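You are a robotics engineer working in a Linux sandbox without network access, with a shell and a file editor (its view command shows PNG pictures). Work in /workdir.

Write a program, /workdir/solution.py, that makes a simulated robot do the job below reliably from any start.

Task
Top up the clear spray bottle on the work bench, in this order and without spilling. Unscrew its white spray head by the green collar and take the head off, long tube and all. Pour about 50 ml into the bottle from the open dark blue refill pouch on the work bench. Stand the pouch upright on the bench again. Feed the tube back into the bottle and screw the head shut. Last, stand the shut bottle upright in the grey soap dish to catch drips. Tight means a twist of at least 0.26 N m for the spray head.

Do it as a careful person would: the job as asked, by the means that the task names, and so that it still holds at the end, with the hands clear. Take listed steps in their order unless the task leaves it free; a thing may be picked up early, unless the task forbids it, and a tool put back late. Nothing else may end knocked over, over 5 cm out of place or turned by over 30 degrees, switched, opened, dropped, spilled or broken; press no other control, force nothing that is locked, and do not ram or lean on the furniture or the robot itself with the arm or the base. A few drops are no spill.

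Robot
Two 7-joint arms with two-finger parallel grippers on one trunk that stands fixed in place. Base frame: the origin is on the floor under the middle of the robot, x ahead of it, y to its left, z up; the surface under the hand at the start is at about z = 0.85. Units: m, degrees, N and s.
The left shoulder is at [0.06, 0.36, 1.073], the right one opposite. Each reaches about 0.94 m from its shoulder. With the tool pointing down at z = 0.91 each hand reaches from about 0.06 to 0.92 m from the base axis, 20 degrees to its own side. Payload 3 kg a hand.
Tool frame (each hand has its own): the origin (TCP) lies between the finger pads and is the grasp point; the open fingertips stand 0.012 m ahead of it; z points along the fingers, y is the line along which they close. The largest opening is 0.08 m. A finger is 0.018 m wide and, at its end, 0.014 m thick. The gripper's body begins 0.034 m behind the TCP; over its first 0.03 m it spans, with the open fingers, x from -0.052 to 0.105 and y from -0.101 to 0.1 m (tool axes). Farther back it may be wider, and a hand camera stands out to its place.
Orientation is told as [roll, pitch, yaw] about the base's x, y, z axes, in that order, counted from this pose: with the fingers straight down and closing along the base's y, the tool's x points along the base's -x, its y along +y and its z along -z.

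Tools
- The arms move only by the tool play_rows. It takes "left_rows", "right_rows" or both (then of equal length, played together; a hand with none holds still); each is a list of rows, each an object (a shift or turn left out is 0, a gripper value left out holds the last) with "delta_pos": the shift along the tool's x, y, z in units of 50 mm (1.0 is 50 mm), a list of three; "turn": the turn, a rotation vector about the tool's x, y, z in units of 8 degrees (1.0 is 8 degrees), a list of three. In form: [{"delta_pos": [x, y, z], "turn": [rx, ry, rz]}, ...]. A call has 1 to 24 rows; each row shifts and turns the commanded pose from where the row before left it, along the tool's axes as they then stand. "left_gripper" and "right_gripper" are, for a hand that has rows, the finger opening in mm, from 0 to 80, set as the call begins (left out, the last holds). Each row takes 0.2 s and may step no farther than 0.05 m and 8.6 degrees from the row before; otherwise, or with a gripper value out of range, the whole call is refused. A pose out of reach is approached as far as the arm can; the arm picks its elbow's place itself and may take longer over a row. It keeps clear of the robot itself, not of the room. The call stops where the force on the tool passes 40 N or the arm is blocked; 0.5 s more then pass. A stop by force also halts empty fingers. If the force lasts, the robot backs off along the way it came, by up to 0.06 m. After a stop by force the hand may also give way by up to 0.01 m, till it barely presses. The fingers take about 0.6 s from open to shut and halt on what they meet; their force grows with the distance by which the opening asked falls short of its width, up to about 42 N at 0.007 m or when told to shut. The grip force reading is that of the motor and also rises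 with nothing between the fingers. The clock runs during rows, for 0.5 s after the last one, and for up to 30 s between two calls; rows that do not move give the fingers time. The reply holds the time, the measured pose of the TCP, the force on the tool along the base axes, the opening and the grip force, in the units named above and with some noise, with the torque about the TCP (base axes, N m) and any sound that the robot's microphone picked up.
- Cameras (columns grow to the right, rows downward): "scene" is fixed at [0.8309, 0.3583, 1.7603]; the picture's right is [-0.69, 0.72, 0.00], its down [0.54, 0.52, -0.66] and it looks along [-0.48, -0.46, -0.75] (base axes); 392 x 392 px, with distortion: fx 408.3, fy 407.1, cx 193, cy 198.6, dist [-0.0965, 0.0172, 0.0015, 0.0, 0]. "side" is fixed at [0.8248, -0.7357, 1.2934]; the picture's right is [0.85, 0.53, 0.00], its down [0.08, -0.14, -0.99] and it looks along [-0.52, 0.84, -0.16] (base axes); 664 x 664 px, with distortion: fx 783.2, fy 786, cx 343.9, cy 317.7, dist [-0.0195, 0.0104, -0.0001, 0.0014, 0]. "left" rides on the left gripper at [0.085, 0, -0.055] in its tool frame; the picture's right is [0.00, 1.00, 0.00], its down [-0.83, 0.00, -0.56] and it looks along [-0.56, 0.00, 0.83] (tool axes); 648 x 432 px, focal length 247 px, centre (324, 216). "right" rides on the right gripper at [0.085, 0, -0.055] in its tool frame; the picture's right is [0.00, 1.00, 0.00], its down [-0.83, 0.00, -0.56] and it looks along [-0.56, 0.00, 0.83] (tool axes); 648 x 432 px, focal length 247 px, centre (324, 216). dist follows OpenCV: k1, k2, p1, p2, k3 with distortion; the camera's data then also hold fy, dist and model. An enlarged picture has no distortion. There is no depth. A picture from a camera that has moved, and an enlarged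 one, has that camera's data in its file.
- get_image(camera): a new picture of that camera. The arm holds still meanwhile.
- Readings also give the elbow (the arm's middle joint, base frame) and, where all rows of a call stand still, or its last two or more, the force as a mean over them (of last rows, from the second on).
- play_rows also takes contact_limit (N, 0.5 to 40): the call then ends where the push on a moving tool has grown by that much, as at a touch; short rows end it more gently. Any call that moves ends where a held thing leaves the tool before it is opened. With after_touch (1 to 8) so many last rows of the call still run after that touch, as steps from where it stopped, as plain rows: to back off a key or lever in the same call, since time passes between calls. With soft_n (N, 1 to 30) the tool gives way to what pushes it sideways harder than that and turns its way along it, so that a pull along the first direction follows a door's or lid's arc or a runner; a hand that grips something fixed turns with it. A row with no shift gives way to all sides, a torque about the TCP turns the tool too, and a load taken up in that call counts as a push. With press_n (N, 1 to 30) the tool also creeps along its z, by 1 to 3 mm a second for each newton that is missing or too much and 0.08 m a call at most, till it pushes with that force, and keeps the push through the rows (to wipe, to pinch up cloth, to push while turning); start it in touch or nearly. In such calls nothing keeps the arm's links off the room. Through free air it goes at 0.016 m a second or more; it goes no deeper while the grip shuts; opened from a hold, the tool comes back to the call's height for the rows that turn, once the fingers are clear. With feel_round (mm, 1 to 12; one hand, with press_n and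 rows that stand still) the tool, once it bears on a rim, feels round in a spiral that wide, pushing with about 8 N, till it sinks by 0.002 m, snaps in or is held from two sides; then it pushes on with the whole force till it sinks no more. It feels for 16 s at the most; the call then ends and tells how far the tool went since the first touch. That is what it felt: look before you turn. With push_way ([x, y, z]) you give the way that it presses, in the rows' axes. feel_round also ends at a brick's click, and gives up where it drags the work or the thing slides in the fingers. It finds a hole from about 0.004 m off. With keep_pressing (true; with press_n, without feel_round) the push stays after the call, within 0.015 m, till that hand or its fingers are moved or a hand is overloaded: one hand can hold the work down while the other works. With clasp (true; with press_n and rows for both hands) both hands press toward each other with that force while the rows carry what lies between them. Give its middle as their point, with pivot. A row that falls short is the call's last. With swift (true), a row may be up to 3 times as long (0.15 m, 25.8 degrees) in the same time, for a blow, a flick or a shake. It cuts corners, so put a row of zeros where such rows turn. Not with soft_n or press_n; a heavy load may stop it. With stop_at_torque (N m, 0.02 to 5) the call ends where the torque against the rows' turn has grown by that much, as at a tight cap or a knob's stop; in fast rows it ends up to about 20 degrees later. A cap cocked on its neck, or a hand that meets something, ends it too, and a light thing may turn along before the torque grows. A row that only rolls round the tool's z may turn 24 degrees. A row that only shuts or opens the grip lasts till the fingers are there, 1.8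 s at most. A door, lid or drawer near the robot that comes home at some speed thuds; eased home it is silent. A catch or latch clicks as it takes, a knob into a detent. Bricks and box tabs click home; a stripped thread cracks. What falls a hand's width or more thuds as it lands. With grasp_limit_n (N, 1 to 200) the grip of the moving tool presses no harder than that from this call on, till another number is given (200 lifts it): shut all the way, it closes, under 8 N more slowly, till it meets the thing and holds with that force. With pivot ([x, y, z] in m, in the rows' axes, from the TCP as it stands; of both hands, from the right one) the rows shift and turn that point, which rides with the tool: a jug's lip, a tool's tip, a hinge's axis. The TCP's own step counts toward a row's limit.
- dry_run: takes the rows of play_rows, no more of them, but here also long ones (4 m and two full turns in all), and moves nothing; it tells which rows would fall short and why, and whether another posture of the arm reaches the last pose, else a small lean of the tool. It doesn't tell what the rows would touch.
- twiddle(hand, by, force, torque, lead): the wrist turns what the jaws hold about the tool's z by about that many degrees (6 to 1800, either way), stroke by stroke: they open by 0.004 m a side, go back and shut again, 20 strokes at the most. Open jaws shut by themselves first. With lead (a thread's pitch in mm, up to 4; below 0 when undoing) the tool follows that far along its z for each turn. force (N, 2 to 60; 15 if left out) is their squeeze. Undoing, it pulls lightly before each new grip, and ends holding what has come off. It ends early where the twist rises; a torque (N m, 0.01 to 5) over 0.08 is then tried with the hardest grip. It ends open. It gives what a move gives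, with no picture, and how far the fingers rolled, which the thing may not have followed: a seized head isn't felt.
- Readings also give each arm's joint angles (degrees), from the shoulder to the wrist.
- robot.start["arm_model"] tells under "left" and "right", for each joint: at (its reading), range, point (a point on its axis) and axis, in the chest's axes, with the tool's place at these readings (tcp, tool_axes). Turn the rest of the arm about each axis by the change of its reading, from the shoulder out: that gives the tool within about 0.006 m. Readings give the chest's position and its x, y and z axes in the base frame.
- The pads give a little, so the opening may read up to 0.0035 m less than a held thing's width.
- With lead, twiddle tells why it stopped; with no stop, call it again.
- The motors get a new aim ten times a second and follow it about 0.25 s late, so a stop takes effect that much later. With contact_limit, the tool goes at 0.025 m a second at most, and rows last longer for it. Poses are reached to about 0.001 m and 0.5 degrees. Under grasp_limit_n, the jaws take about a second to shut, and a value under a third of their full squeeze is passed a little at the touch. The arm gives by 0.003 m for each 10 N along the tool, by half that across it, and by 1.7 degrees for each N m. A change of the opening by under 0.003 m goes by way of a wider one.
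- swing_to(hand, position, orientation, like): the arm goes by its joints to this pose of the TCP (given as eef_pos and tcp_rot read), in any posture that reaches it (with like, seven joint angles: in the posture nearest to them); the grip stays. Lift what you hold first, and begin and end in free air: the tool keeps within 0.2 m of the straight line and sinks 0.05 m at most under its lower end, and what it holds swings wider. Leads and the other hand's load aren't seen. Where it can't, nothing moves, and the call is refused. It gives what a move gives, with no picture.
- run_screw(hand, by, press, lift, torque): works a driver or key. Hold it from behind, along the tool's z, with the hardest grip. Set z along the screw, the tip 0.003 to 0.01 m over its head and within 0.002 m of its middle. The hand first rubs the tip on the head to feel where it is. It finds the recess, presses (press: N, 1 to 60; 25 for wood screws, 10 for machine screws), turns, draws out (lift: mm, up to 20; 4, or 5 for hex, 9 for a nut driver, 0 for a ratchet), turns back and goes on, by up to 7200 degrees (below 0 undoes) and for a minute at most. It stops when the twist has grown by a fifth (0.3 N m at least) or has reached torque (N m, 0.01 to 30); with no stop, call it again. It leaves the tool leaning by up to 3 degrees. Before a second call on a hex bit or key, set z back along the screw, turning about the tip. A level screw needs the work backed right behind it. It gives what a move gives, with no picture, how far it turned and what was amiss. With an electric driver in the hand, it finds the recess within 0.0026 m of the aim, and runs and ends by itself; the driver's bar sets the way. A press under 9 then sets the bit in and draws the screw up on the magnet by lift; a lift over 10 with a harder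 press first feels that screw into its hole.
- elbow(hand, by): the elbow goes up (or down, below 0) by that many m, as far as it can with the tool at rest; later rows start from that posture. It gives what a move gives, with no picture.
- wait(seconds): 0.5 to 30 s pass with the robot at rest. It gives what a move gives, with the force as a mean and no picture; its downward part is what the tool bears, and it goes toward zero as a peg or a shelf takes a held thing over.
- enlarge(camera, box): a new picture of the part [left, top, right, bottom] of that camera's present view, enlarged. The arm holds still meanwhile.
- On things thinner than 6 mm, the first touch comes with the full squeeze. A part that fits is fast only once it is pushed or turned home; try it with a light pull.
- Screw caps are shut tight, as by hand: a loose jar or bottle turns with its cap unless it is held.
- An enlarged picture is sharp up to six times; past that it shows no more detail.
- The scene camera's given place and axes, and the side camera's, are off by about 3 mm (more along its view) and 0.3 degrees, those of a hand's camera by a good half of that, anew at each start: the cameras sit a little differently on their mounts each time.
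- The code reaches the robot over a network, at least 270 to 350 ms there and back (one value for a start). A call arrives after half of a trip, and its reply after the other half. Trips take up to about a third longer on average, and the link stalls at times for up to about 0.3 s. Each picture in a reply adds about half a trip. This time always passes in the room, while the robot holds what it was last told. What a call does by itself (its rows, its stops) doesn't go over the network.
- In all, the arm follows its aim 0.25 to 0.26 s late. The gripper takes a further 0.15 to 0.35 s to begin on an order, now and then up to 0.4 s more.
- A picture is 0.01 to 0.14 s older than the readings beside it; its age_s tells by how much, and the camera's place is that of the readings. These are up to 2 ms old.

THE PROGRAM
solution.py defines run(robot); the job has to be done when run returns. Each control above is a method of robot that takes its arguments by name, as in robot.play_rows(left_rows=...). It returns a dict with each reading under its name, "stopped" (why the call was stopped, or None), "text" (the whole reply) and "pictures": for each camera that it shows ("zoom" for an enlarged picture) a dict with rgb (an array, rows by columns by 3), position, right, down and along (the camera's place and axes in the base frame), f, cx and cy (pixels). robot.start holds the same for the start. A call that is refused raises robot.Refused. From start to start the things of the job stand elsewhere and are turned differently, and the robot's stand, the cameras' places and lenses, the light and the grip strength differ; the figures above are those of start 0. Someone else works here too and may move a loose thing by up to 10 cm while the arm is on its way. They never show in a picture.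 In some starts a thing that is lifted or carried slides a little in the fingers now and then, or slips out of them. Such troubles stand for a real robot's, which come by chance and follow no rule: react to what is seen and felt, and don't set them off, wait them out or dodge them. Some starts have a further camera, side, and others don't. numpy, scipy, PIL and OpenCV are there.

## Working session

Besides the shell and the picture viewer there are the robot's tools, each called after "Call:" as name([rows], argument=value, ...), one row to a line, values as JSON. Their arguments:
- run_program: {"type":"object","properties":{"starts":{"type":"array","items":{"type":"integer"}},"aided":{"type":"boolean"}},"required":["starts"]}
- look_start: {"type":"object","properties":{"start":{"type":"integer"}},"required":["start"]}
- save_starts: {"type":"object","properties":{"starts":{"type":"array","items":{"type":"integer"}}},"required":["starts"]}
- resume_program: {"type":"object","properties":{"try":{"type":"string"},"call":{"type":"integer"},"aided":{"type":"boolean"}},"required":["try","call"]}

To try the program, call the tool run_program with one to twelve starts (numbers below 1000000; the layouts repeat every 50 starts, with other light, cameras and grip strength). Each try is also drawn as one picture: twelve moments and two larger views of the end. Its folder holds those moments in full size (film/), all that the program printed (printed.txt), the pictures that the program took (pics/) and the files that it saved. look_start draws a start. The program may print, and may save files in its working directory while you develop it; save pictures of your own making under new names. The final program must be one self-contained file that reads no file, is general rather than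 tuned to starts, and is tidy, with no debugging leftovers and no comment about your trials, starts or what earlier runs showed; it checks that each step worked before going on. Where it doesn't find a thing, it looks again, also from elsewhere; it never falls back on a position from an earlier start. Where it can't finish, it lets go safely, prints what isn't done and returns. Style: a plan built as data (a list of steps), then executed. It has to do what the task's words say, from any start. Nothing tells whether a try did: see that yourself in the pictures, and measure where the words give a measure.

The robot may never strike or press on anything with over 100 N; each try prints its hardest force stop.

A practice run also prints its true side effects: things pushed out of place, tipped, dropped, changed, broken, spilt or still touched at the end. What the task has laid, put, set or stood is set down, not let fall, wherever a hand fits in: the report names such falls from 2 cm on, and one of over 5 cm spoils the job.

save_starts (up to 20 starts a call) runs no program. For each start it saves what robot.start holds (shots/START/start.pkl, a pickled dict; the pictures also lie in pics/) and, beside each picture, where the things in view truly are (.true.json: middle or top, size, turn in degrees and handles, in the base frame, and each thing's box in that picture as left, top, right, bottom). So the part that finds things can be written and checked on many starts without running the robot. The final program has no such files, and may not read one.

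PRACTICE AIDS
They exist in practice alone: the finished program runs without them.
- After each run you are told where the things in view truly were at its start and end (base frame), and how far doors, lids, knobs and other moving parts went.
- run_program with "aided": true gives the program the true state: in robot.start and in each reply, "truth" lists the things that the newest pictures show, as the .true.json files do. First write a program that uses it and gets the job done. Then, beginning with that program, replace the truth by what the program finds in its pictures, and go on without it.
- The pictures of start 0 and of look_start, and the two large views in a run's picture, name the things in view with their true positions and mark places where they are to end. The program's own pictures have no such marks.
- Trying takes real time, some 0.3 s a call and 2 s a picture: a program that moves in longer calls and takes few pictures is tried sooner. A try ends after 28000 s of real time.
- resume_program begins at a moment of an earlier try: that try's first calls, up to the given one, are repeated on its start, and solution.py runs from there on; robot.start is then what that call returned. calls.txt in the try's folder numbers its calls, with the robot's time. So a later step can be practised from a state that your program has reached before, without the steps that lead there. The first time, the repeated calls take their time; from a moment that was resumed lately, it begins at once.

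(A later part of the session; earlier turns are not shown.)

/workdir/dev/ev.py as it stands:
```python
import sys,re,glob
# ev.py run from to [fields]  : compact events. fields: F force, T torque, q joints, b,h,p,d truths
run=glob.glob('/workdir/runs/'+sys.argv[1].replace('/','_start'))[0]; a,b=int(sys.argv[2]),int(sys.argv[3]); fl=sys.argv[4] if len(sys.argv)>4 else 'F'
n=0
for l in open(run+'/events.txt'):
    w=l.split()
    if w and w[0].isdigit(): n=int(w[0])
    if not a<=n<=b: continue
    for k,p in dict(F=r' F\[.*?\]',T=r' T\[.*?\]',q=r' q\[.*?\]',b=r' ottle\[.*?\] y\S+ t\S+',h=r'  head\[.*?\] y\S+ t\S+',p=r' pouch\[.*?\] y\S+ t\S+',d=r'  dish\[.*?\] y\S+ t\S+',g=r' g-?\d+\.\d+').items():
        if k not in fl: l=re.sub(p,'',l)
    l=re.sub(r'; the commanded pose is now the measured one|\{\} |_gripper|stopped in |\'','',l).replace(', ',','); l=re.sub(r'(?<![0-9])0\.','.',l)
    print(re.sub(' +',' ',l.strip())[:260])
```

Call:
run_program(starts=[24,32,33,34,35,36,38,39,5,7,16,25], aided=true)

```text
start 24: the program ran to its end; ended at 824 s after 405 calls; force stops 0; side effects: none; picture: runs/026_start24/film.png
truly, at the start (base frame, m): spray bottle middle [0.371, 0.1, 0.969], turned -90.0 degrees; open refill pouch middle [0.308, -0.294, 0.975], turned 47.0 degrees; bench top top [0.585, -0.02, 0.85], turned -90.0 degrees; soap dish middle [0.58, 0.011, 0.862], turned -26.0 degrees; spray head middle [0.371, 0.1, 0.999], turned -90.0 degrees; spray nozzle middle [0.371, 0.052, 1.12], turned to 90.0 degrees (shut 0.0, open 90.0); trigger middle [0.371, 0.067, 1.088], turned to -0.0 degrees (shut 0.0, open 19.0); clay mask jar middle [0.87, -0.19, 1.367], turned -80.0 degrees; lid middle [0.87, -0.19, 1.39], turned -80.0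 degrees; mouthwash bottle middle [0.87, -0.06, 1.448], turned -89.0 degrees; measuring jug middle [0.581, -0.27, 0.922], turned -120.0 degrees
truly, at the end (base frame, m): spray bottle middle [0.581, 0.01, 0.978], turned -21.0 degrees; open refill pouch middle [0.353, -0.446, 0.975], turned 81.0 degrees; bench top top [0.585, -0.02, 0.85], turned -90.0 degrees; soap dish middle [0.58, 0.011, 0.862], turned -26.0 degrees
truly, parts that move: spray nozzle turns from 0 (shut) to 90 (open) degrees: 90 at the start, 90 to 90 on the way, 90 at the end; trigger turns from 0 (shut) to 19 (open) degrees: -0 at the start, -0 to -0 on the way, -0 at the end; right bench drawer slides from 0 (shut) to 340 (open) mm: 0 at the start, 0 to 0 on the way, 0 at the end; middle bench drawer slides from 0 (shut) to 340 (open) mm: 0 at the start, 0 to 0 on the way, 0 at the end
353 Setback: the bottle has slid in the fingers.
405 Done: poured about 52 ml.

start 32: the program ran to its end; ended at 698 s after 324 calls; force stops 0; side effects: none; picture: runs/026_start32/film.png
truly, at the start (base frame, m): spray bottle middle [0.43, 0.009, 0.969], turned -90.0 degrees; open refill pouch middle [0.467, -0.201, 0.975], turned 51.0 degrees; bench top top [0.585, -0.02, 0.85], turned -90.0 degrees; soap dish middle [0.556, 0.214, 0.862], turned 68.0 degrees; spray nozzle middle [0.43, -0.039, 1.12], turned to 90.0 degrees (shut 0.0, open 90.0); spray head middle [0.43, 0.009, 0.999], turned -90.0 degrees; trigger middle [0.43, -0.024, 1.088], turned to -0.0 degrees (shut 0.0, open 19.0); junior shampoo bottle middle [0.87, 0.17, 1.439], turned -80.0 degrees; shower gel bottle middle [0.87, 0.06, 1.43], turned -98.0 degrees; mouthwash bottle middle [0.87, -0.06,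 1.448], turned -89.0 degrees; junior shampoo bottle flip lid middle [0.87, 0.17, 1.542], turned to -0.0 degrees (shut 0.0, open 150.0); soda crystals tub middle [0.87, 0.33, 1.405], turned -89.0 degrees; shower gel bottle flip lid middle [0.87, 0.06, 1.522], turned to -0.0 degrees (shut 0.0, open 150.0)
truly, at the end (base frame, m): spray bottle middle [0.556, 0.211, 0.978], turned -91.0 degrees; open refill pouch middle [0.399, -0.417, 0.975], turned 80.0 degrees; bench top top [0.585, -0.02, 0.85], turned -90.0 degrees; soap dish middle [0.556, 0.214, 0.862], turned 69.0 degrees; spray head middle [0.556, 0.211, 1.009], turned -105.0 degrees; spray nozzle middle [0.544, 0.165, 1.129], turned to 90.0 degrees (shut 0.0, open 90.0); trigger middle [0.548, 0.179, 1.098], turned to -0.0 degrees (shut 0.0, open 19.0)
truly, parts that move: spray nozzle turns from 0 (shut) to 90 (open) degrees: 90 at the start, 90 to 90 on the way, 90 at the end; trigger turns from 0 (shut) to 19 (open) degrees: -0 at the start, -0 to -0 on the way, -0 at the end; junior shampoo bottle flip lid turns from 0 (shut) to 150 (open) degrees: -0 at the start, -0 to -0 on the way, -0 at the end; shower gel bottle flip lid turns from 0 (shut) to 150 (open) degrees: -0 at the start, -0 to -0 on the way, -0 at the end; middle bench drawer slides from 0 (shut) to 340 (open) mm: 0 at the start, 0 to 0 on the way, 0 at the end; right bench drawer slides from 0 (shut) to 340 (open) mm: 0 at the start, 0 to 0 on the way, 0 at the end; soap dispenser pump slides from 0 (shut) to 13 (open) mm: -0 at the start, -0 to -0 on the way, -0 at the end
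324 Done: poured about 49 ml.

start 33: the program ran to its end; ended at 470 s after 199 calls; force stops 0; side effects: none; picture: runs/026_start33/film.png
truly, at the start (base frame, m): spray bottle middle [0.48, 0.025, 0.969], turned -90.0 degrees; open refill pouch middle [0.415, -0.126, 0.975], turned 101.0 degrees; bench top top [0.635, -0.02, 0.85], turned -90.0 degrees; soap dish middle [0.72, 0.03, 0.862], turned -74.0 degrees; spray nozzle middle [0.48, -0.023, 1.12], turned to 90.0 degrees (shut 0.0, open 90.0); trigger middle [0.48, -0.008, 1.088], turned to -0.0 degrees (shut 0.0, open 19.0); spray head middle [0.48, 0.025, 0.999], turned -90.0 degrees; clay mask jar middle [0.92, -0.19, 1.367], turned -80.0 degrees; lid middle [0.92, -0.19, 1.39], turned -80.0 degrees; junior shampoo bottle middle [0.92, 0.17, 1.439], turned -80.0 degrees; mouthwash bottle middle [0.92, -0.06, 1.448], turned -89.0 degrees; soda crystals tub middle [0.92, 0.33, 1.405], turned -89.0 degrees; lid middle [0.92, 0.33, 1.466], turned -89.0 degrees
truly, at the end (base frame, m): spray bottle middle [0.455, 0.054, 0.969], turned -88.0 degrees; open refill pouch middle [0.4, -0.424, 0.975], turned 80.0 degrees; bench top top [0.635, -0.02, 0.85], turned -90.0 degrees; soap dish middle [0.72, 0.03, 0.862], turned -74.0 degrees
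truly, parts that move: spray nozzle turns from 0 (shut) to 90 (open) degrees: 90 at the start, 90 to 90 on the way, 90 at the end; trigger turns from 0 (shut) to 19 (open) degrees: -0 at the start, -0 to -0 on the way, -0 at the end; middle bench drawer slides from 0 (shut) to 340 (open) mm: 0 at the start, 0 to 0 on the way, 0 at the end
136 Setback: the pouch has slid in the fingers.
151 Setback: the pouch is not seen where it was expected.
161 Setback: the pouch is not seen where it was expected.
171 Setback: the pouch is not seen where it was expected.
181 Setback: the pouch is not seen where it was expected.
191 Setback: the pouch is not seen where it was expected.
191 Not done: pour from the pouch into the bottle; stand the pouch on the bench again; feed the tube back into the bottle; screw the spray head shut; stand the bottle in the soap dish; take the hands away

start 34: the program ran to its end; ended at 705 s after 328 calls; force stops 0; side effects: none; picture: runs/026_start34/film.png
truly, at the start (base frame, m): spray bottle middle [0.43, 0.159, 0.969], turned -90.0 degrees; open refill pouch middle [0.465, -0.258, 0.975], turned 2.0 degrees; bench top top [0.585, -0.02, 0.85], turned -90.0 degrees; soap dish middle [0.641, 0.149, 0.862], turned -177.0 degrees; spray head middle [0.43, 0.158, 0.999], turned -90.0 degrees; spray nozzle middle [0.43, 0.111, 1.12], turned to 90.0 degrees (shut 0.0, open 90.0); trigger middle [0.43, 0.125, 1.088], turned to -0.0 degrees (shut 0.0, open 19.0); clay mask jar middle [0.87, -0.19, 1.367], turned -80.0 degrees; lid middle [0.87, -0.19, 1.39], turned -80.0 degrees; mouthwash bottle middle [0.87, -0.06, 1.448], turned -89.0 degrees; shower gel bottle middle [0.87, 0.06, 1.43], turned -98.0 degrees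; measuring jug middle [0.64, -0.211, 0.922], turned -120.0 degrees
truly, at the end (base frame, m): spray bottle middle [0.639, 0.149, 0.978], turned 7.0 degrees; open refill pouch middle [0.391, -0.414, 0.975], turned 80.0 degrees; bench top top [0.585, -0.02, 0.85], turned -90.0 degrees; soap dish middle [0.641, 0.149, 0.862], turned -177.0 degrees
truly, parts that move: spray nozzle turns from 0 (shut) to 90 (open) degrees: 90 at the start, 90 to 90 on the way, 90 at the end; trigger turns from 0 (shut) to 19 (open) degrees: -0 at the start, -0 to -0 on the way, -0 at the end; middle bench drawer slides from 0 (shut) to 340 (open) mm: 0 at the start, 0 to 0 on the way, 0 at the end; right bench drawer slides from 0 (shut) to 340 (open) mm: 0 at the start, 0 to 0 on the way, 0 at the end
328 Done: poured about 51 ml.

start 35: the program ran to its end; ended at 823 s after 438 calls; force stops 0; side effects: none; picture: runs/026_start35/film.png
truly, at the start (base frame, m): spray bottle middle [0.371, 0.05, 0.969], turned -90.0 degrees; open refill pouch middle [0.303, -0.145, 0.975], turned 29.0 degrees; bench top top [0.585, -0.07, 0.85], turned -90.0 degrees; soap dish middle [0.567, -0.028, 0.862], turned 153.0 degrees; spray head middle [0.371, 0.05, 0.999], turned -90.0 degrees; spray nozzle middle [0.371, 0.002, 1.12], turned to 90.0 degrees (shut 0.0, open 90.0); soda crystals tub middle [0.87, 0.28, 1.405], turned -89.0 degrees; trigger middle [0.371, 0.017, 1.088], turned to -0.0 degrees (shut 0.0, open 19.0); lid middle [0.87, 0.28, 1.466], turned -89.0 degrees; junior shampoo bottle middle [0.87, 0.12, 1.439], turned -80.0 degrees; junior shampoo bottle flip lid middle [0.87, 0.12, 1.542], turned to -0.0 degrees (shut 0.0, open 150.0);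 shower gel bottle middle [0.87, 0.01, 1.43], turned -98.0 degrees; fabric softener middle [0.87, 0.45, 1.473], turned -98.0 degrees; lid middle [0.87, -0.24, 1.39], turned -80.0 degrees; clay mask jar middle [0.87, -0.24, 1.367], turned -80.0 degrees; mouthwash bottle middle [0.87, -0.11, 1.448], turned -89.0 degrees
truly, at the end (base frame, m): spray bottle middle [0.565, -0.027, 0.978], turned -144.0 degrees; open refill pouch middle [0.362, -0.411, 0.975], turned 79.0 degrees; bench top top [0.585, -0.07, 0.85], turned -90.0 degrees; soap dish middle [0.567, -0.028, 0.862], turned 153.0 degrees
truly, parts that move: spray nozzle turns from 0 (shut) to 90 (open) degrees: 90 at the start, 90 to 90 on the way, 90 at the end; trigger turns from 0 (shut) to 19 (open) degrees: -0 at the start, -0 to -0 on the way, -0 at the end; junior shampoo bottle flip lid turns from 0 (shut) to 150 (open) degrees: -0 at the start, -0 to -0 on the way, -0 at the end; middle bench drawer slides from 0 (shut) to 340 (open) mm: 0 at the start, 0 to 0 on the way, 0 at the end; right bench drawer slides from 0 (shut) to 340 (open) mm: 0 at the start, 0 to 0 on the way, 0 at the end; left bench drawer slides from 0 (shut) to 340 (open) mm: 0 at the start, 0 to 0 on the way, 0 at the end
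438 Done: poured about 50 ml.

start 36: the program ran to its end; ended at 684 s after 334 calls; force stops 0; side effects: none; picture: runs/026_start36/film.png
truly, at the start (base frame, m): spray bottle middle [0.43, 0.094, 0.969], turned -90.0 degrees; open refill pouch middle [0.294, -0.131, 0.975], turned 37.0 degrees; bench top top [0.585, -0.07, 0.85], turned -90.0 degrees; soap dish middle [0.536, 0.039, 0.862], turned 89.0 degrees; spray head middle [0.43, 0.094, 0.999], turned -90.0 degrees; spray nozzle middle [0.43, 0.046, 1.12], turned to 90.0 degrees (shut 0.0, open 90.0); trigger middle [0.43, 0.061, 1.088], turned to -0.0 degrees (shut 0.0, open 19.0)
truly, at the end (base frame, m): spray bottle middle [0.537, 0.04, 0.978], turned -85.0 degrees; open refill pouch middle [0.368, -0.412, 0.975], turned 81.0 degrees; bench top top [0.585, -0.07, 0.85], turned -90.0 degrees; soap dish middle [0.536, 0.039, 0.862], turned 89.0 degrees
truly, parts that move: spray nozzle turns from 0 (shut) to 90 (open) degrees: 90 at the start, 90 to 90 on the way, 90 at the end; trigger turns from 0 (shut) to 19 (open) degrees: -0 at the start, -0 to -0 on the way, -0 at the end; middle bench drawer slides from 0 (shut) to 340 (open) mm: 0 at the start, 0 to 0 on the way, 0 at the end; right bench drawer slides from 0 (shut) to 340 (open) mm: 0 at the start, 0 to 0 on the way, 0 at the end
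334 Done: poured about 51 ml.

start 38: the program ran to its end; ended at 729 s after 355 calls; force stops 0; side effects: none; picture: runs/026_start38/film.png
truly, at the start (base frame, m): spray bottle middle [0.43, 0.148, 0.969], turned -90.0 degrees; open refill pouch middle [0.488, -0.044, 0.975], turned 167.0 degrees; bench top top [0.585, -0.02, 0.85], turned -90.0 degrees; soap dish middle [0.554, 0.169, 0.862], turned 3.0 degrees; spray head middle [0.43, 0.147, 0.999], turned -90.0 degrees; spray nozzle middle [0.43, 0.1, 1.12], turned to 90.0 degrees (shut 0.0, open 90.0); trigger middle [0.43, 0.114, 1.088], turned to -0.0 degrees (shut 0.0, open 19.0); soda crystals tub middle [0.87, 0.33, 1.405], turned -89.0 degrees
truly, at the end (base frame, m): spray bottle middle [0.554, 0.166, 0.978], turned 6.0 degrees; open refill pouch middle [0.393, -0.409, 0.975], turned 81.0 degrees; bench top top [0.585, -0.02, 0.85], turned -90.0 degrees; soap dish middle [0.554, 0.169, 0.862], turned 3.0 degrees; spray head middle [0.554, 0.166, 1.009], turned -3.0 degrees; spray nozzle middle [0.602, 0.164, 1.129], turned to 90.0 degrees (shut 0.0, open 90.0); trigger middle [0.587, 0.165, 1.098], turned to -0.0 degrees (shut 0.0, open 19.0)
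truly, parts that move: spray nozzle turns from 0 (shut) to 90 (open) degrees: 90 at the start, 90 to 90 on the way, 90 at the end; trigger turns from 0 (shut) to 19 (open) degrees: -0 at the start, -0 to -0 on the way, -0 at the end; middle bench drawer slides from 0 (shut) to 340 (open) mm: 0 at the start, 0 to 0 on the way, 0 at the end; right bench drawer slides from 0 (shut) to 340 (open) mm: 0 at the start, 0 to 0 on the way, 0 at the end
355 Done: poured about 51 ml.

start 39: the program ran to its end; ended at 976 s after 529 calls; force stops 0; side effects: none; picture: runs/026_start39/film.png
truly, at the start (base frame, m): spray bottle middle [0.43, -0.042, 0.969], turned -90.0 degrees; open refill pouch middle [0.27, -0.221, 0.975], turned -35.0 degrees; bench top top [0.585, -0.07, 0.85], turned -90.0 degrees; soap dish middle [0.625, -0.122, 0.862], turned 18.0 degrees; spray head middle [0.43, -0.042, 0.999], turned -90.0 degrees; spray nozzle middle [0.43, -0.09, 1.12], turned to 90.0 degrees (shut 0.0, open 90.0); trigger middle [0.43, -0.075, 1.088], turned to -0.0 degrees (shut 0.0, open 19.0); clay mask jar middle [0.87, -0.24, 1.367], turned -80.0 degrees; lid middle [0.87, -0.24, 1.39], turned -80.0 degrees
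truly, at the end (base frame, m): spray bottle middle [0.558, -0.053, 0.969], turned 1.0 degrees; open refill pouch middle [0.403, -0.416, 0.975], turned 80.0 degrees; bench top top [0.585, -0.07, 0.85], turned -90.0 degrees; soap dish middle [0.625, -0.122, 0.862], turned 18.0 degrees
truly, parts that move: spray nozzle turns from 0 (shut) to 90 (open) degrees: 90 at the start, 90 to 90 on the way, 90 at the end; trigger turns from 0 (shut) to 19 (open) degrees: -0 at the start, -0 to -0 on the way, -0 at the end; middle bench drawer slides from 0 (shut) to 340 (open) mm: 0 at the start, 0 to 0 on the way, 0 at the end; right bench drawer slides from 0 (shut) to 340 (open) mm: 0 at the start, 0 to 0 on the way, 0 at the end
316 Setback: the left hand cannot reach its goal.
359 Setback: the left hand cannot reach its goal.
405 Setback: the left hand cannot reach its goal.
446 Setback: the left hand cannot reach its goal.
486 Setback: the left hand cannot reach its goal.
527 Setback: the left hand cannot reach its goal.
527 Not done: stand the bottle in the soap dish; take the hands away

start 5: the program ran to its end; ended at 730 s after 343 calls; force stops 0; side effects: none; picture: runs/026_start5/film.png
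truly, at the start (base frame, m): spray bottle middle [0.366, 0.15, 0.969], turned -90.0 degrees; open refill pouch middle [0.493, 0.053, 0.975], turned 178.0 degrees; bench top top [0.585, 0.03, 0.85], turned -90.0 degrees; soap dish middle [0.564, 0.212, 0.862], turned -82.0 degrees; spray nozzle middle [0.366, 0.102, 1.12], turned to 90.0 degrees (shut 0.0, open 90.0); spray head middle [0.366, 0.15, 0.999], turned -90.0 degrees; trigger middle [0.366, 0.117, 1.088], turned to -0.0 degrees (shut 0.0, open 19.0)
truly, at the end (base frame, m): spray bottle middle [0.566, 0.211, 0.978], turned -78.0 degrees; open refill pouch middle [0.34, -0.414, 0.975], turned 80.0 degrees; bench top top [0.585, 0.03, 0.85], turned -90.0 degrees; soap dish middle [0.564, 0.212, 0.862], turned -82.0 degrees; spray head middle [0.566, 0.211, 1.009], turned -81.0 degrees; spray nozzle middle [0.574, 0.164, 1.129], turned to 90.0 degrees (shut 0.0, open 90.0); trigger middle [0.572, 0.178, 1.098], turned to -0.0 degrees (shut 0.0, open 19.0)
truly, parts that move: spray nozzle turns from 0 (shut) to 90 (open) degrees: 90 at the start, 90 to 90 on the way, 90 at the end; trigger turns from 0 (shut) to 19 (open) degrees: -0 at the start, -0 to -0 on the way, -0 at the end; middle bench drawer slides from 0 (shut) to 340 (open) mm: 0 at the start, 0 to 0 on the way, 0 at the end
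343 Done: poured about 51 ml.

start 7: the program ran to its end; ended at 740 s after 368 calls; force stops 0; side effects: none; picture: runs/026_start7/film.png
truly, at the start (base frame, m): spray bottle middle [0.48, 0.153, 0.969], turned -90.0 degrees; open refill pouch middle [0.689, 0.02, 0.975], turned 163.0 degrees; bench top top [0.635, -0.02, 0.85], turned -90.0 degrees; soap dish middle [0.623, 0.217, 0.862], turned 97.0 degrees; spray nozzle middle [0.48, 0.105, 1.12], turned to 90.0 degrees (shut 0.0, open 90.0); spray head middle [0.48, 0.152, 0.999], turned -90.0 degrees; trigger middle [0.48, 0.119, 1.088], turned to -0.0 degrees (shut 0.0, open 19.0); soda crystals tub middle [0.92, 0.33, 1.405], turned -89.0 degrees; fabric softener middle [0.92, 0.5, 1.473], turned -98.0 degrees; lid middle [0.92, 0.33, 1.466], turned -89.0 degrees
truly, at the end (base frame, m): spray bottle middle [0.623, 0.218, 0.978], turned -77.0 degrees; open refill pouch middle [0.4, -0.413, 0.975], turned 81.0 degrees; bench top top [0.635, -0.02, 0.85], turned -90.0 degrees; soap dish middle [0.623, 0.217, 0.862], turned 97.0 degrees; spray head middle [0.623, 0.218, 1.009], turned -81.0 degrees; spray nozzle middle [0.63, 0.171, 1.129], turned to 90.0 degrees (shut 0.0, open 90.0)
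truly, parts that move: spray nozzle turns from 0 (shut) to 90 (open) degrees: 90 at the start, 90 to 90 on the way, 90 at the end; trigger turns from 0 (shut) to 19 (open) degrees: -0 at the start, -0 to -0 on the way, -0 at the end; middle bench drawer slides from 0 (shut) to 340 (open) mm: 0 at the start, 0 to 0 on the way, 0 at the end; right bench drawer slides from 0 (shut) to 340 (open) mm: 0 at the start, 0 to 0 on the way, 0 at the end; soap dispenser pump slides from 0 (shut) to 13 (open) mm: -0 at the start, -0 to -0 on the way, -0 at the end; left bench drawer slides from 0 (shut) to 340 (open) mm: 0 at the start, 0 to 0 on the way, 0 at the end
368 Done: poured about 51 ml.

start 16: the program ran to its end; ended at 727 s after 356 calls; force stops 0; side effects: none; picture: runs/026_start16/film.png
truly, at the start (base frame, m): spray bottle middle [0.626, -0.05, 0.969], turned -90.0 degrees; open refill pouch middle [0.578, -0.176, 0.975], turned 163.0 degrees; bench top top [0.835, -0.17, 0.85], turned -90.0 degrees; soap dish middle [0.669, 0.145, 0.862], turned -8.0 degrees; spray nozzle middle [0.626, -0.098, 1.12], turned to 90.0 degrees (shut 0.0, open 90.0); spray head middle [0.626, -0.05, 0.999], turned -90.0 degrees; trigger middle [0.626, -0.083, 1.088], turned to -0.0 degrees (shut 0.0, open 19.0)
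truly, at the end (base frame, m): spray bottle middle [0.669, 0.146, 0.978], turned -132.0 degrees; open refill pouch middle [0.562, -0.415, 0.975], turned 82.0 degrees; bench top top [0.835, -0.17, 0.85], turned -90.0 degrees; soap dish middle [0.669, 0.145, 0.862], turned -8.0 degrees
truly, parts that move: spray nozzle turns from 0 (shut) to 90 (open) degrees: 90 at the start, 90 to 90 on the way, 90 at the end; trigger turns from 0 (shut) to 19 (open) degrees: -0 at the start, -0 to -0 on the way, -0 at the end; utility room light switch turns from -7 (shut) to 7 (open) degrees: 7 at the start, 7 to 7 on the way, 7 at the end; bathroom light switch turns from -7 (shut) to 7 (open) degrees: 7 at the start, 7 to 7 on the way, 7 at the end; middle bench drawer slides from 0 (shut) to 340 (open) mm: 0 at the start, 0 to 0 on the way, 0 at the end; left bench drawer slides from 0 (shut) to 340 (open) mm: 0 at the start, 0 to 0 on the way, 0 at the end; right bench drawer slides from 0 (shut) to 340 (open) mm: 0 at the start, 0 to 0 on the way, 0 at the end
356 Done: poured about 51 ml.

start 25: the program ran to its end; ended at 827 s after 328 calls; force stops 0; side effects: none; picture: runs/026_start25/film.png
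truly, at the start (base frame, m): spray bottle middle [0.359, 0.05, 0.969], turned -90.0 degrees; open refill pouch middle [0.521, -0.036, 0.975], turned -55.0 degrees; bench top top [0.585, -0.07, 0.85], turned -90.0 degrees; soap dish middle [0.377, 0.211, 0.862], turned -41.0 degrees; spray nozzle middle [0.359, 0.002, 1.12], turned to 90.0 degrees (shut 0.0, open 90.0); trigger middle [0.359, 0.016, 1.088], turned to -0.0 degrees (shut 0.0, open 19.0); spray head middle [0.359, 0.049, 0.999], turned -90.0 degrees; soda crystals tub middle [0.87, 0.28, 1.405], turned -89.0 degrees; fabric softener middle [0.87, 0.45, 1.473], turned -98.0 degrees; junior shampoo bottle middle [0.87, 0.12, 1.439], turned -80.0 degrees; shower gel bottle middle [0.87, 0.01, 1.43], turned -98.0 degrees
truly, at the end (base frame, m): spray bottle middle [0.455, 0.052, 0.969], turned -92.0 degrees; open refill pouch middle [0.36, -0.417, 0.975], turned 78.0 degrees; bench top top [0.585, -0.07, 0.85], turned -90.0 degrees; soap dish middle [0.377, 0.211, 0.862], turned -41.0 degrees
truly, parts that move: spray nozzle turns from 0 (shut) to 90 (open) degrees: 90 at the start, 90 to 90 on the way, 90 at the end; trigger turns from 0 (shut) to 19 (open) degrees: -0 at the start, -0 to -0 on the way, -0 at the end; middle bench drawer slides from 0 (shut) to 340 (open) mm: 0 at the start, 0 to 0 on the way, 0 at the end; right bench drawer slides from 0 (shut) to 340 (open) mm: 0 at the start, 0 to 0 on the way, 0 at the end; left bench drawer slides from 0 (shut) to 340 (open) mm: 0 at the start, 0 to 0 on the way, 0 at the end
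114 Setback: the bottle's neck is not seen where it was expected.
212 Setback: a move of the right hand was stopped: stopped in row 4 (right hand): the arm was blocked (hand on something outside); the commanded pose is now the measured one.
233 Setback: a move of the right hand was stopped: stopped in row 4 (right hand): the arm was blocked (hand on something outside); the commanded pose is now the measured one.
254 Setback: a move of the right hand was stopped: stopped in row 4 (right hand): the arm was blocked (hand on something outside); the commanded pose is now the measured one.
275 Setback: a move of the right hand was stopped: stopped in row 4 (right hand): the arm was blocked (hand on something outside); the commanded pose is now the measured one.
296 Setback: a move of the right hand was stopped: stopped in row 4 (right hand): the arm was blocked (hand on something outside); the commanded pose is now the measured one.
317 Setback: a move of the right hand was stopped: stopped in row 4 (right hand): the arm was blocked (hand on something outside); the commanded pose is now the measured one.
317 Not done: feed the tube back into the bottle; screw the spray head shut; stand the bottle in the soap dish; take the hands away
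```

```bash
cd /workdir; python3 dev/ev.py 026/33 116 162 p | grep -E "SEE|>>|==" | cut -c1-140; echo; python3 dev/ev.py 026/25 104 128 bh | cut -c1-200; python3 dev/ev.py 026/25 200 214 Fqbh | cut -c1-260
```

```text
== take_head_off 118
== hold_head_aside 124
== park_pouch 124
== sight_neck 124
SEE neck [20,21] [.4548,.0544,739.8718,.0] .25 err [-.2,.4] 108
== take_pouch 128
SEE pouch [22] [.4007,-.4204,80.9703,.0] .53 err [.7,.6] 1
SEE pouch [23] [.3976,-.4196,77.1598,.0] .44 err [-2.4,1.4] -3
SEE pouch [22,23] [.4003,-.4202,80.5843,.0] .52 err [.3,.8] 1
SEE seat 24 [-8.7,.2,-.0] .91
>> Setback: the pouch has slid in the fingers.
SEE pouch [25] [.3998,-.4224,79.3852,.0] .46 err [-.2,1.6] -1
SEE bottle [26,27] [.4556,.0571,279.7898,.0] .26 err [.6,3.1] 8
SEE pouch [26,27] [.3962,-.4047,88.8991,.0] .37 err [-3.8,19.3] 9
SEE dish [26,27] [.72,.0288,105.7525,.0] .75 err [.0,-1.2] 180
== hold_head_aside 145
== park_pouch 145
== sight_neck 145
SEE neck [28,29] [.4546,.0545,739.8718,.0] .25 err [-.4,.5] 108
== take_pouch 149
SEE pouch [30] [.4006,-.4226,81.1682,.0] .58 err [.6,1.4] 1
>> Setback: the pouch is not seen where it was expected.
SEE bottle [31,32] [.4557,.0573,279.5963,.0] .26 err [.7,3.3] 8
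SEE pouch [31,32] [.3966,-.4047,89.2584,.0] .39 err [-3.4,19.3] 9
SEE dish [31,32] [.7204,.0289,105.4264,.0] .71 err [.4,-1.1] 179
== hold_head_aside 155
== park_pouch 155
== sight_neck 155
SEE neck [33,34] [.4549,.054,739.8718,.0] .25 err [-.1,.0] 108
== take_pouch 159
SEE pouch [35] [.4003,-.4227,80.6033,.0] .57 err [.3,1.3] 1
>> Setback: the pouch is not seen where it was expected.

104 240.5 {contact_limit: 10} L [.4527,.0401,1.1143] w.0326 | ottle[.456,.048,.972] y-119.0 t3 head[.45,.045,1.036] y-13.0 t2
== take_head_off 104
105 246.2 L [.4505,.0412,1.3465] w.0326 | ottle[.456,.048,.972] y-119.0 t3 head[.447,.046,1.268] y-13.0 t2
106 250.7 L [.426,.2312,1.3442] w.032 | ottle[.456,.048,.972] y-119.0 t3 head[.429,.237,1.266] y-71.0 t2
107 255.2 L [.4138,.3017,1.1294] w.032 | ottle[.456,.048,.972] y-119.0 t3 head[.418,.305,1.051] y-93.0 t1
108 258.1 R [.4522,.0327,.9623] w.0496 | ottle[.452,.049,.97] y-89.0 t3 head[.418,.305,1.051] y-93.0 t1
109 259.7 {right: 80,grasp_limit_n: 200} R [.4523,.0327,.9623] w.0795 | ottle[.453,.055,.969] y-89.0 t0 head[.418,.305,1.051] y-93.0 t1
110 262.8 R [.4517,-.0388,1.0851] w.0795 | ottle[.453,.055,.969] y-89.0 t0 head[.418,.305,1.051] y-93.0 t1
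== hold_head_aside 110
== park_pouch 110
== sight_neck 110
111 265.3 R [.493,-.029,1.1111] w.0795 | ottle[.453,.055,.969] y-89.0 t0 head[.418,.305,1.051] y-93.0 t1
113 268.7 R [.4129,-.0293,1.1104] w.0795 | ottle[.453,.055,.969] y-89.0 t0 head[.418,.305,1.051] y-93.0 t1
SEE neck [17,18] [.4522,.0547,739.8343,.0] .24 err [-.8,-.3] 109
>> Setback: the bottles neck is not seen where it was expected.
115 275.1 {right: 80} R [.3595,-.3598,1.4196] w.0795 | ottle[.453,.055,.969] y-89.0 t0 head[.418,.305,1.051] y-93.0 t1
117 278.0 {right: 80} R [.3591,-.1395,1.4209] w.0795 | ottle[.453,.055,.969] y-89.0 t0 head[.418,.305,1.051] y-92.0 t1
SEE bottle [19,20] [.4525,.0548,281.0856,.0] .28 err [-.5,-.2] 10
SEE bottle [19,20] [.4524,.0548,101.0816,.0] .28 err [-.6,-.2] -170
SEE pouch [19,20] [.3603,-.423,80.2875,.0] .48 err [.3,.0] 0
SEE dish [19,20] [.3782,.2086,137.9585,.0] .79 err [1.2,-2.4] 179
== hold_head_aside 118
== park_pouch 118
== sight_neck 118
119 285.6 R [.4936,-.0137,1.1108] w.0795 | ottle[.453,.055,.969] y-89.0 t0 head[.418,.305,1.051] y-92.0 t1
121 288.9 R [.4113,-.0157,1.1088] w.0795 | ottle[.453,.055,.969] y-89.0 t0 head[.418,.305,1.051] y-92.0 t1
SEE neck [21,22] [.4522,.0547,739.8343,.0] .24 err [-.8,-.3] 109
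== take_pouch 122
123 293.9 R [.3448,-.5024,1.2494] w.0795 | ottle[.453,.055,.969] y-89.0 t0 head[.418,.305,1.051] y-92.0 t1
SEE pouch [23] [.3609,-.4226,81.9373,.0] .53 err [.9,.4] 2
125 298.1 R [.3439,-.5443,1.0824] w.0795 | ottle[.453,.055,.969] y-89.0 t0 head[.418,.305,1.051] y-92.0 t1
SEE pouch [24] [.3572,-.4237,78.2993,.0] .42 err [-2.8,-.7] -2
SEE pouch [23,24] [.3577,-.4236,77.8727,.0] .47 err [-2.3,-.6] -2
127 302.3 {right: 34} R [.3492,-.4665,1.0811] w.0345 | ottle[.453,.055,.969] y-89.0 t0 head[.418,.305,1.051] y-92.0 t1
128 304.0 {right: 0,grasp_limit_n: 200} R [.3492,-.4666,1.081] w.0018 | ottle[.453,.055,.969] y-89.0 t0 head[.418,.305,1.051] y-92.0 t1
200 446.8 L [.4459,.0523,1.3452] F[.4,.9,.1] w.0322 q[28,-37,10,137,122,23,62] | ottle[.453,.055,.969] y-89.0 t0 head[.444,.055,1.267] y-12.0 t0
201 452.1 R [.4939,-.0158,1.1083] F[-.2,.0,.8] w.0336 q[-20,13,39,118,69,88,52] | ottle[.453,.055,.969] y-89.0 t0 head[.444,.055,1.267] y-12.0 t0
203 455.5 R [.4131,-.0145,1.1086] F[.5,-1.0,-.2] w.0336 q[-8,-37,49,156,143,48,52] | ottle[.453,.055,.969] y-89.0 t0 head[.444,.055,1.267] y-12.0 t0
SEE neck [54,55] [.4522,.0548,739.8343,.0] .24 err [-.8,-.2] 109
SEE tip [54,55] [.4493,.0535,739.8343,.278] .5 err [-3.7,-1.5] 109
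205 460.9 {contact_limit: 2} L [.4482,.0526,1.2865] F[-.1,-.7,-.4] w.0322 q[25,-36,10,143,131,29,52] | ottle[.453,.055,.969] y-89.0 t0 head[.446,.056,1.208] y-12.0 t0
206 465.0 L [.4508,.0541,1.1394] F[-.4,-.1,-.4] w.0322 q[21,-27,12,155,147,46,30] | ottle[.453,.055,.969] y-89.0 t0 head[.449,.057,1.061] y-12.0 t0
== seat_collar 206
207 466.4 R [.4132,-.0143,1.1086] F[.1,-.1,1.0] w.0336 q[-8,-37,49,156,142,48,52] | ottle[.453,.055,.969] y-89.0 t0 head[.449,.057,1.061] y-12.0 t0
209 469.9 R [.4941,-.0146,1.1094] F[.1,-.4,-.2] w.0336 q[-18,13,38,118,69,88,53] | ottle[.453,.055,.969] y-89.0 t0 head[.449,.058,1.061] y-12.0 t0
SEE neck [56,57] [.4522,.0549,739.8343,.0] .24 err [-.8,-.1] 109
SEE held [56,57] [.448,.0571,.0,.0626] .44 err [-1.0,.1] 12
211 472.9 R [.468,-.0229,1.0833] F[-.9,1.5,.1] w.0336 q[-20,3,38,137,94,84,41] | ottle[.453,.055,.969] y-89.0 t0 head[.449,.058,1.061] y-12.0 t0
212 474.5 {right: 80} R [.4715,-.0237,1.0288] F[.0,-.2,.2] w.0797 q[-20,12,38,136,91,80,34] STOP row 4 (right hand): the arm was blocked (hand on something outside) {the right wrist leant on something,up to 43 N: ,hardest press of base,trunk or arm so far: 33 
>> Setback: a move of the right hand was stopped: row 4 (right hand): the arm was blocked (hand on something outside).
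213 479.6 L [.4456,.0545,1.3455] F[.0,-.1,.0] w.0322 q[28,-37,9,137,121,23,62] {the right wrist leant on something,up to 15 N: ,hardest press of base,trunk or arm so far: 33 N,stops so far: 1} | ottle[.453,.055,.969] y-89.0 t0 head[.444,.058,1.267] y-12.0 t0
214 484.1 L [.4214,.2471,1.3446] F[-.4,-.5,-.8] w.0322 q[40,-26,-46,123,66,110,75] {the right wrist leant on something,up to 13 N: ,hardest press of base,trunk or arm so far: 33 N,stops so far: 1} | ottle[.453,.055,.969] y-89.0 t0 head[.424,.25,1.266] y-70.0 t
```

```bash
cd /workdir; python3 dev/ev.py 026/39 288 322 qb | cut -c1-190; for s in 35 16; do awk '/== into_dish/{f=1} f' runs/026_start$s/events.txt | grep " dry " | sed -E 's/^[0-9]+ //; s/; short by.*//' | uniq -c | cut -c1-120; done
```

```text
289 643.6 {right: 80} R [.3603,-.3605,1.4201] w.0801 q[-9,-25,5,88,2,127,-3] | ottle[.449,.055,.969] y-90.0 t0
291 646.6 {left: 80} L [.3573,.142,1.4179] w.0795 q[20,-16,10,80,8,123,33] | ottle[.449,.055,.969] y-90.0 t0
293 649.4 {right: 80} R [.3612,-.1409,1.4196] w.0801 q[-4,-16,26,79,13,125,28] | ottle[.449,.055,.969] y-90.0 t0
SEE head [60,61,62,63] [.4509,.0553,257.4864,.0] .48 err [1.9,1.3] -2
SEE bottle [60,61,62,63] [.4558,.0576,273.527,.0] .23 err [6.8,2.6] 4
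SEE pouch [60,61,62,63] [.4045,-.4154,79.9309,.0] .41 err [1.5,.6] 0
SEE dish [60,61,62,63] [.626,-.1214,17.936,.0] .72 err [1.0,.6] 0
== into_dish 294
295 657.7 {right: 80} R [.3797,-.3613,1.4191] w.0801 q[-9,-29,5,94,3,115,-4] | ottle[.449,.055,.969] y-90.0 t0
SEE dish [64] [.6258,-.124,17.7372,.0] .73 err [.8,-2.0] 0
297 dry every row is in reach
298 dry every row is in reach
299 dry every row is in reach
300 dry every row is in reach
301 dry every row is in reach
302 dry every row is in reach
303 dry every row is in reach
304 dry every row is in reach
305 dry every row is in reach
306 dry every row is in reach
307 dry every row is in reach
308 dry every row is in reach
309 667.2 L [.507,.1132,1.0802] w.0795 q[7,23,-1,107,64,118,43] | ottle[.449,.055,.969] y-90.0 t0
SEE collar [65] [.4495,.0553,257.4864,.0] .47 err [.5,1.3] -2
311 670.7 {left: 48} L [.448,.0556,1.0798] w.0476 q[11,16,2,118,68,110,42] | ottle[.449,.055,.969] y-90.0 t0
312 672.3 {left: 0,grasp_limit_n: 200} L [.4481,.0557,1.0798] w.0323 q[11,16,2,118,68,110,42] | ottle[.449,.055,.969] y-90.0 t0
313 674.4 L [.4477,.0549,1.1197] w.0323 q[11,12,2,118,70,112,46] | ottle[.448,.055,1.009] y-90.0 t0
SEE nozzle 66 .56 30 0
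315 679.5 L [.5203,-.0174,1.1198] w.0321 q[20,-5,11,138,132,55,34] | ottle[.521,-.017,1.009] y-26.0 t0
316 681.8 L [.5431,-.0409,1.1186] w.0321 q[22,-2,15,132,163,42,13] | ottle[.543,-.041,1.008] y-6.0 t0
>> Setback: the left hand cannot reach its goal.
317 686.6 {contact_limit: 2.5} L [.5435,-.042,1.0926] w.0321 q[22,1,15,133,164,45,11] | ottle[.544,-.041,.982] y-6.0 t0
318 689.2 {contact_limit: 2.5} L [.5444,-.0418,1.0795] w.0321 q[-5,4,43,133,164,46,8] STOP row 9 (left hand): the force on the tool changed by as much as was asked; the commanded pose now li
319 691.8 {left: 48,grasp_limit_n: 200} L [.5452,-.0409,1.0798] w.0482 q[-5,4,43,133,164,46,8] | ottle[.545,-.04,.969] y-6.0 t0
320 693.8 L [.4901,.0194,1.0798] w.0482 q[-5,-13,40,149,162,52,20] | ottle[.545,-.04,.969] y-6.0 t0
321 698.2 {left: 80} L [.44,.164,1.3185] w.0799 q[5,-25,-2,120,56,94,81] | ottle[.545,-.04,.969] y-6.0 t0
322 701.9 {left: 80} L [.3616,.3802,1.4223] w.0799 q[14,-25,-11,87,-5,127,3] | ottle[.545,-.04,.969] y-6.0 t0
      4 dry every row is in reach
      1 dry right hand would fall short: row 1, 2 (row 1: the arm would meet the robot's body
      1 dry right hand would fall short: row 1, 2 (row 1: joint 5 at its end (1 is at the shoulder)
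      2 dry right hand would fall short: row 1, 2 (row 1: the arm would meet the robot's body
      1 dry right hand would fall short: row 1, 2 (row 1: joint 5 at its end (1 is at the shoulder)
      1 dry right hand would fall short: row 1, 2 (row 1: the arm would meet the robot's body
      2 dry right hand would fall short: row 1, 2 (row 1: joint 5 at its end (1 is at the shoulder)
      1 dry right hand would fall short: row 1, 2 (row 1: the arm would meet the robot's body
      2 dry right hand would fall short: row 1, 2 (row 1: joint 5 at its end (1 is at the shoulder)
      1 dry right hand would fall short: row 1, 2 (row 1: the arm would meet the robot's body
      3 dry right hand would fall short: row 1, 2 (row 1: joint 5 at its end (1 is at the shoulder)
      1 dry right hand would fall short: row 1, 2 (row 1: the arm would meet the robot's body
      2 dry right hand would fall short: row 1, 2 (row 1: joint 5 at its end (1 is at the shoulder)
      1 dry right hand would fall short: row 1, 2 (row 1: the arm would meet the robot's body
      9 dry right hand would fall short: row 1, 2 (row 1: joint 5 at its end (1 is at the shoulder)
      1 dry every row is in reach
     13 dry every row is in reach
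```

```bash
cd /workdir; for s in 35 16; do echo "--- $s"; python3 dev/ev.py 026/$s 0 999 bh | awk '/== screw_shut/{f=1} f' | grep -v " dry " | grep -E "STOP|SEE (head|bottle|dish)|==|stop_at" | sed -E 's/ w[.0-9]+//g; s/the torque grew by the amount asked//' | cut -c1-210; done; python3 dev/ev.py 026/35 0 999 T | awk '/== screw_shut/{f=1} f' | grep wait | sed -E 's/ wait L T\[[^,]*,[^,]*,/ /; s/\] R T\[[^,]*,[^,]*,/\//; s/\]//' | tr '\n' ';'
```

```text
--- 35
== screw_shut 200
201 444.6 {stop_at_torque: .18} L [.4459,.0522,1.0927] R [.4518,.0401,.9591] | ottle[.45,.056,.969] y-85.0 t0 head[.451,.057,1.019] y-91.0 t0
211 464.4 {stop_at_torque: .18} L [.4509,.0579,1.0833] R [.4461,.0379,.9596] STOP row 4 (right hand):  | ottle[.454,.051,.971] y-117.0 t5 head[.456,.048,1.005] y-151.0 t5
284 580.5 {stop_at_torque: .18} L [.4537,.0798,.9618] R [.4578,.0616,1.0808] STOP row 14 (left hand):  | ottle[.46,.059,.97] y-73.0 t1 head[.459,.06,1.003] y93.0 t1
312 631.5 {stop_at_torque: .18} L [.4495,.0782,.9614] R [.4603,.062,1.0794] | ottle[.46,.06,.97] y-59.0 t1 head[.461,.061,1.002] y9.0 t1
330 671.2 {stop_at_torque: .18} L [.4574,.0565,1.0788] R [.4609,.0383,.9602] STOP row 23 (right hand):  | ottle[.459,.058,.969] y-84.0 t0 head[.459,.058,1.0] y-129.0 t0
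340 690.9 {stop_at_torque: .18} L [.4583,.0597,1.0787] R [.462,.0386,.961] STOP row 16 (right hand):  | ottle[.46,.059,.97] y-84.0 t1 head[.459,.059,1.0] y175.0 t1
362 728.8 {stop_at_torque: .18} L [.4621,.076,.9604] R [.4587,.0579,1.0788] STOP row 2 (left hand):  | ottle[.46,.056,.969] y-94.0 t0 head[.46,.056,.999] y161.0 t0
== survey 377
SEE head [60,61,62,63] [.4623,.0558,155.7731,.0] .6 err [2.3,-.2] 1
SEE bottle [60,61,62,63] [.4662,.0577,94.0353,.0] .24 err [5.2,1.7] -176
SEE dish [60,61,62,63] [.5682,-.0286,153.0943,.0] .74 err [1.2,-.6] 0
== into_dish 385
SEE dish [64] [.5657,-.0271,152.8563,.0] .3 err [-1.3,.9] 0
SEE dish [68] [.5662,-.0282,150.5722,.0] .43 err [-.8,-.2] -2
433 811.9 {contact_limit: 2.5} R [.5659,-.0265,1.0873] STOP row 7 (right hand): the force on the tool changed by as much as was asked; the commanded pose now lies on the rows line,as far along as the tool got |
== clear_hands 436
--- 16
== screw_shut 224
225 484.9 {stop_at_torque: .18} L [.5711,.0475,1.0806] R [.5739,.0343,.9612] STOP row 19 (right hand):  | ottle[.573,.052,.97] y-89.0 t0 head[.573,.051,1.003] y-86.0 t0
244 522.1 {stop_at_torque: .18} L [.5712,.0537,1.082] R [.573,.0362,.961] | ottle[.572,.054,.97] y-87.0 t1 head[.571,.054,1.002] y169.0 t1
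263 562.5 {stop_at_torque: .18} L [.5608,.0713,.9609] R [.5714,.0553,1.0806] | ottle[.57,.053,.969] y-62.0 t1 head[.57,.054,1.001] y90.0 t1
274 588.5 {stop_at_torque: .18} L [.562,.0735,.9611] R [.5711,.057,1.0799] | ottle[.572,.056,.97] y-62.0 t1 head[.572,.056,1.001] y9.0 t1
292 626.9 {stop_at_torque: .18} L [.5694,.0537,1.0792] R [.568,.037,.9609] STOP row 16 (right hand):  | ottle[.57,.055,.969] y-99.0 t1 head[.57,.054,.999] y-102.0 t1
== survey 311
SEE head [63,64,65,66] [.5699,.055,251.2279,.0] .51 err [.9,1.0] -2
SEE bottle [63,64,65,66] [.567,.056,265.4645,.0] .18 err [-2.0,1.0] -4
SEE dish [63,64,65,66] [.668,.146,172.6646,.0] .58 err [-1.0,1.0] -179
== into_dish 319
SEE dish [67] [.6401,.129,245.4885,.0] .37 err [-28.9,-16.0] -107
SEE dish [71] [.6689,.1466,174.2358,.0] .47 err [-.1,1.6] -178
SEE dish [73] [.6693,.1465,174.4107,.0] .53 err [.3,1.5] -178
351 715.5 {contact_limit: 2.5} L [.6685,.1462,1.0882] STOP row 7 (left hand): the force on the tool changed by as much as was asked; the commanded pose now lies on the rows line,as far along as the tool got | o
== clear_hands 354
202 -.01/-.06;203 -.01/.01;212 .01/-.01;213 .01/.0;215 .03/-.08;216 .01/-.09;218 .05/-.06;219 .01/-.08;221 .02/-.05;222 .01/.0;224 .09/-.05;225 .05/-.05;227 .07/-.02;228 .06/-.03;230 .11/.0;231 .1/-.02;233 .11/.01;234 .1/-.03;236 .14/-.02;237 .15/-.02;239 .15/-.01;240 .14/-.03;242 .16/.0;243 .15/-.02;245 .14/-.04;246 .21/-.04;248 .14/.0;249 .14/.04;251 .21/.0;252 .18/.02;254 .15/.01;255 .19/.02;257 .18/.04;258 .17/.04;260 .15/-.03;261 .16/.06;263 .16/.05;264 .12/.02;266 .18/.04;267 .2/.06;285 .07/-.05;286 .04/-.03;288 -.15/.03;289 -.14/.04;291 -.09/.03;292 -.07/.02;294 -.06/-.02;295 -.05/-.01;297 -.1/.0;298 -.12/.03;300 -.1/.05;301 -.08/.05;303 -.1/.02;304 -.09/.04;313 -.05/.03;314 -.05/.04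;331 -.02/.05;332 -.01/.04;341 -.18/.2;342 -.2/.2;344 .31/-.22;345 .25/-.19;363 .28/-.29;364 .16/-.23;366 -.31/.3;367 -.39/.42;369 -.4/.42;370 -.41/.4;372 -.48/.46;373 -.47/.45;
```

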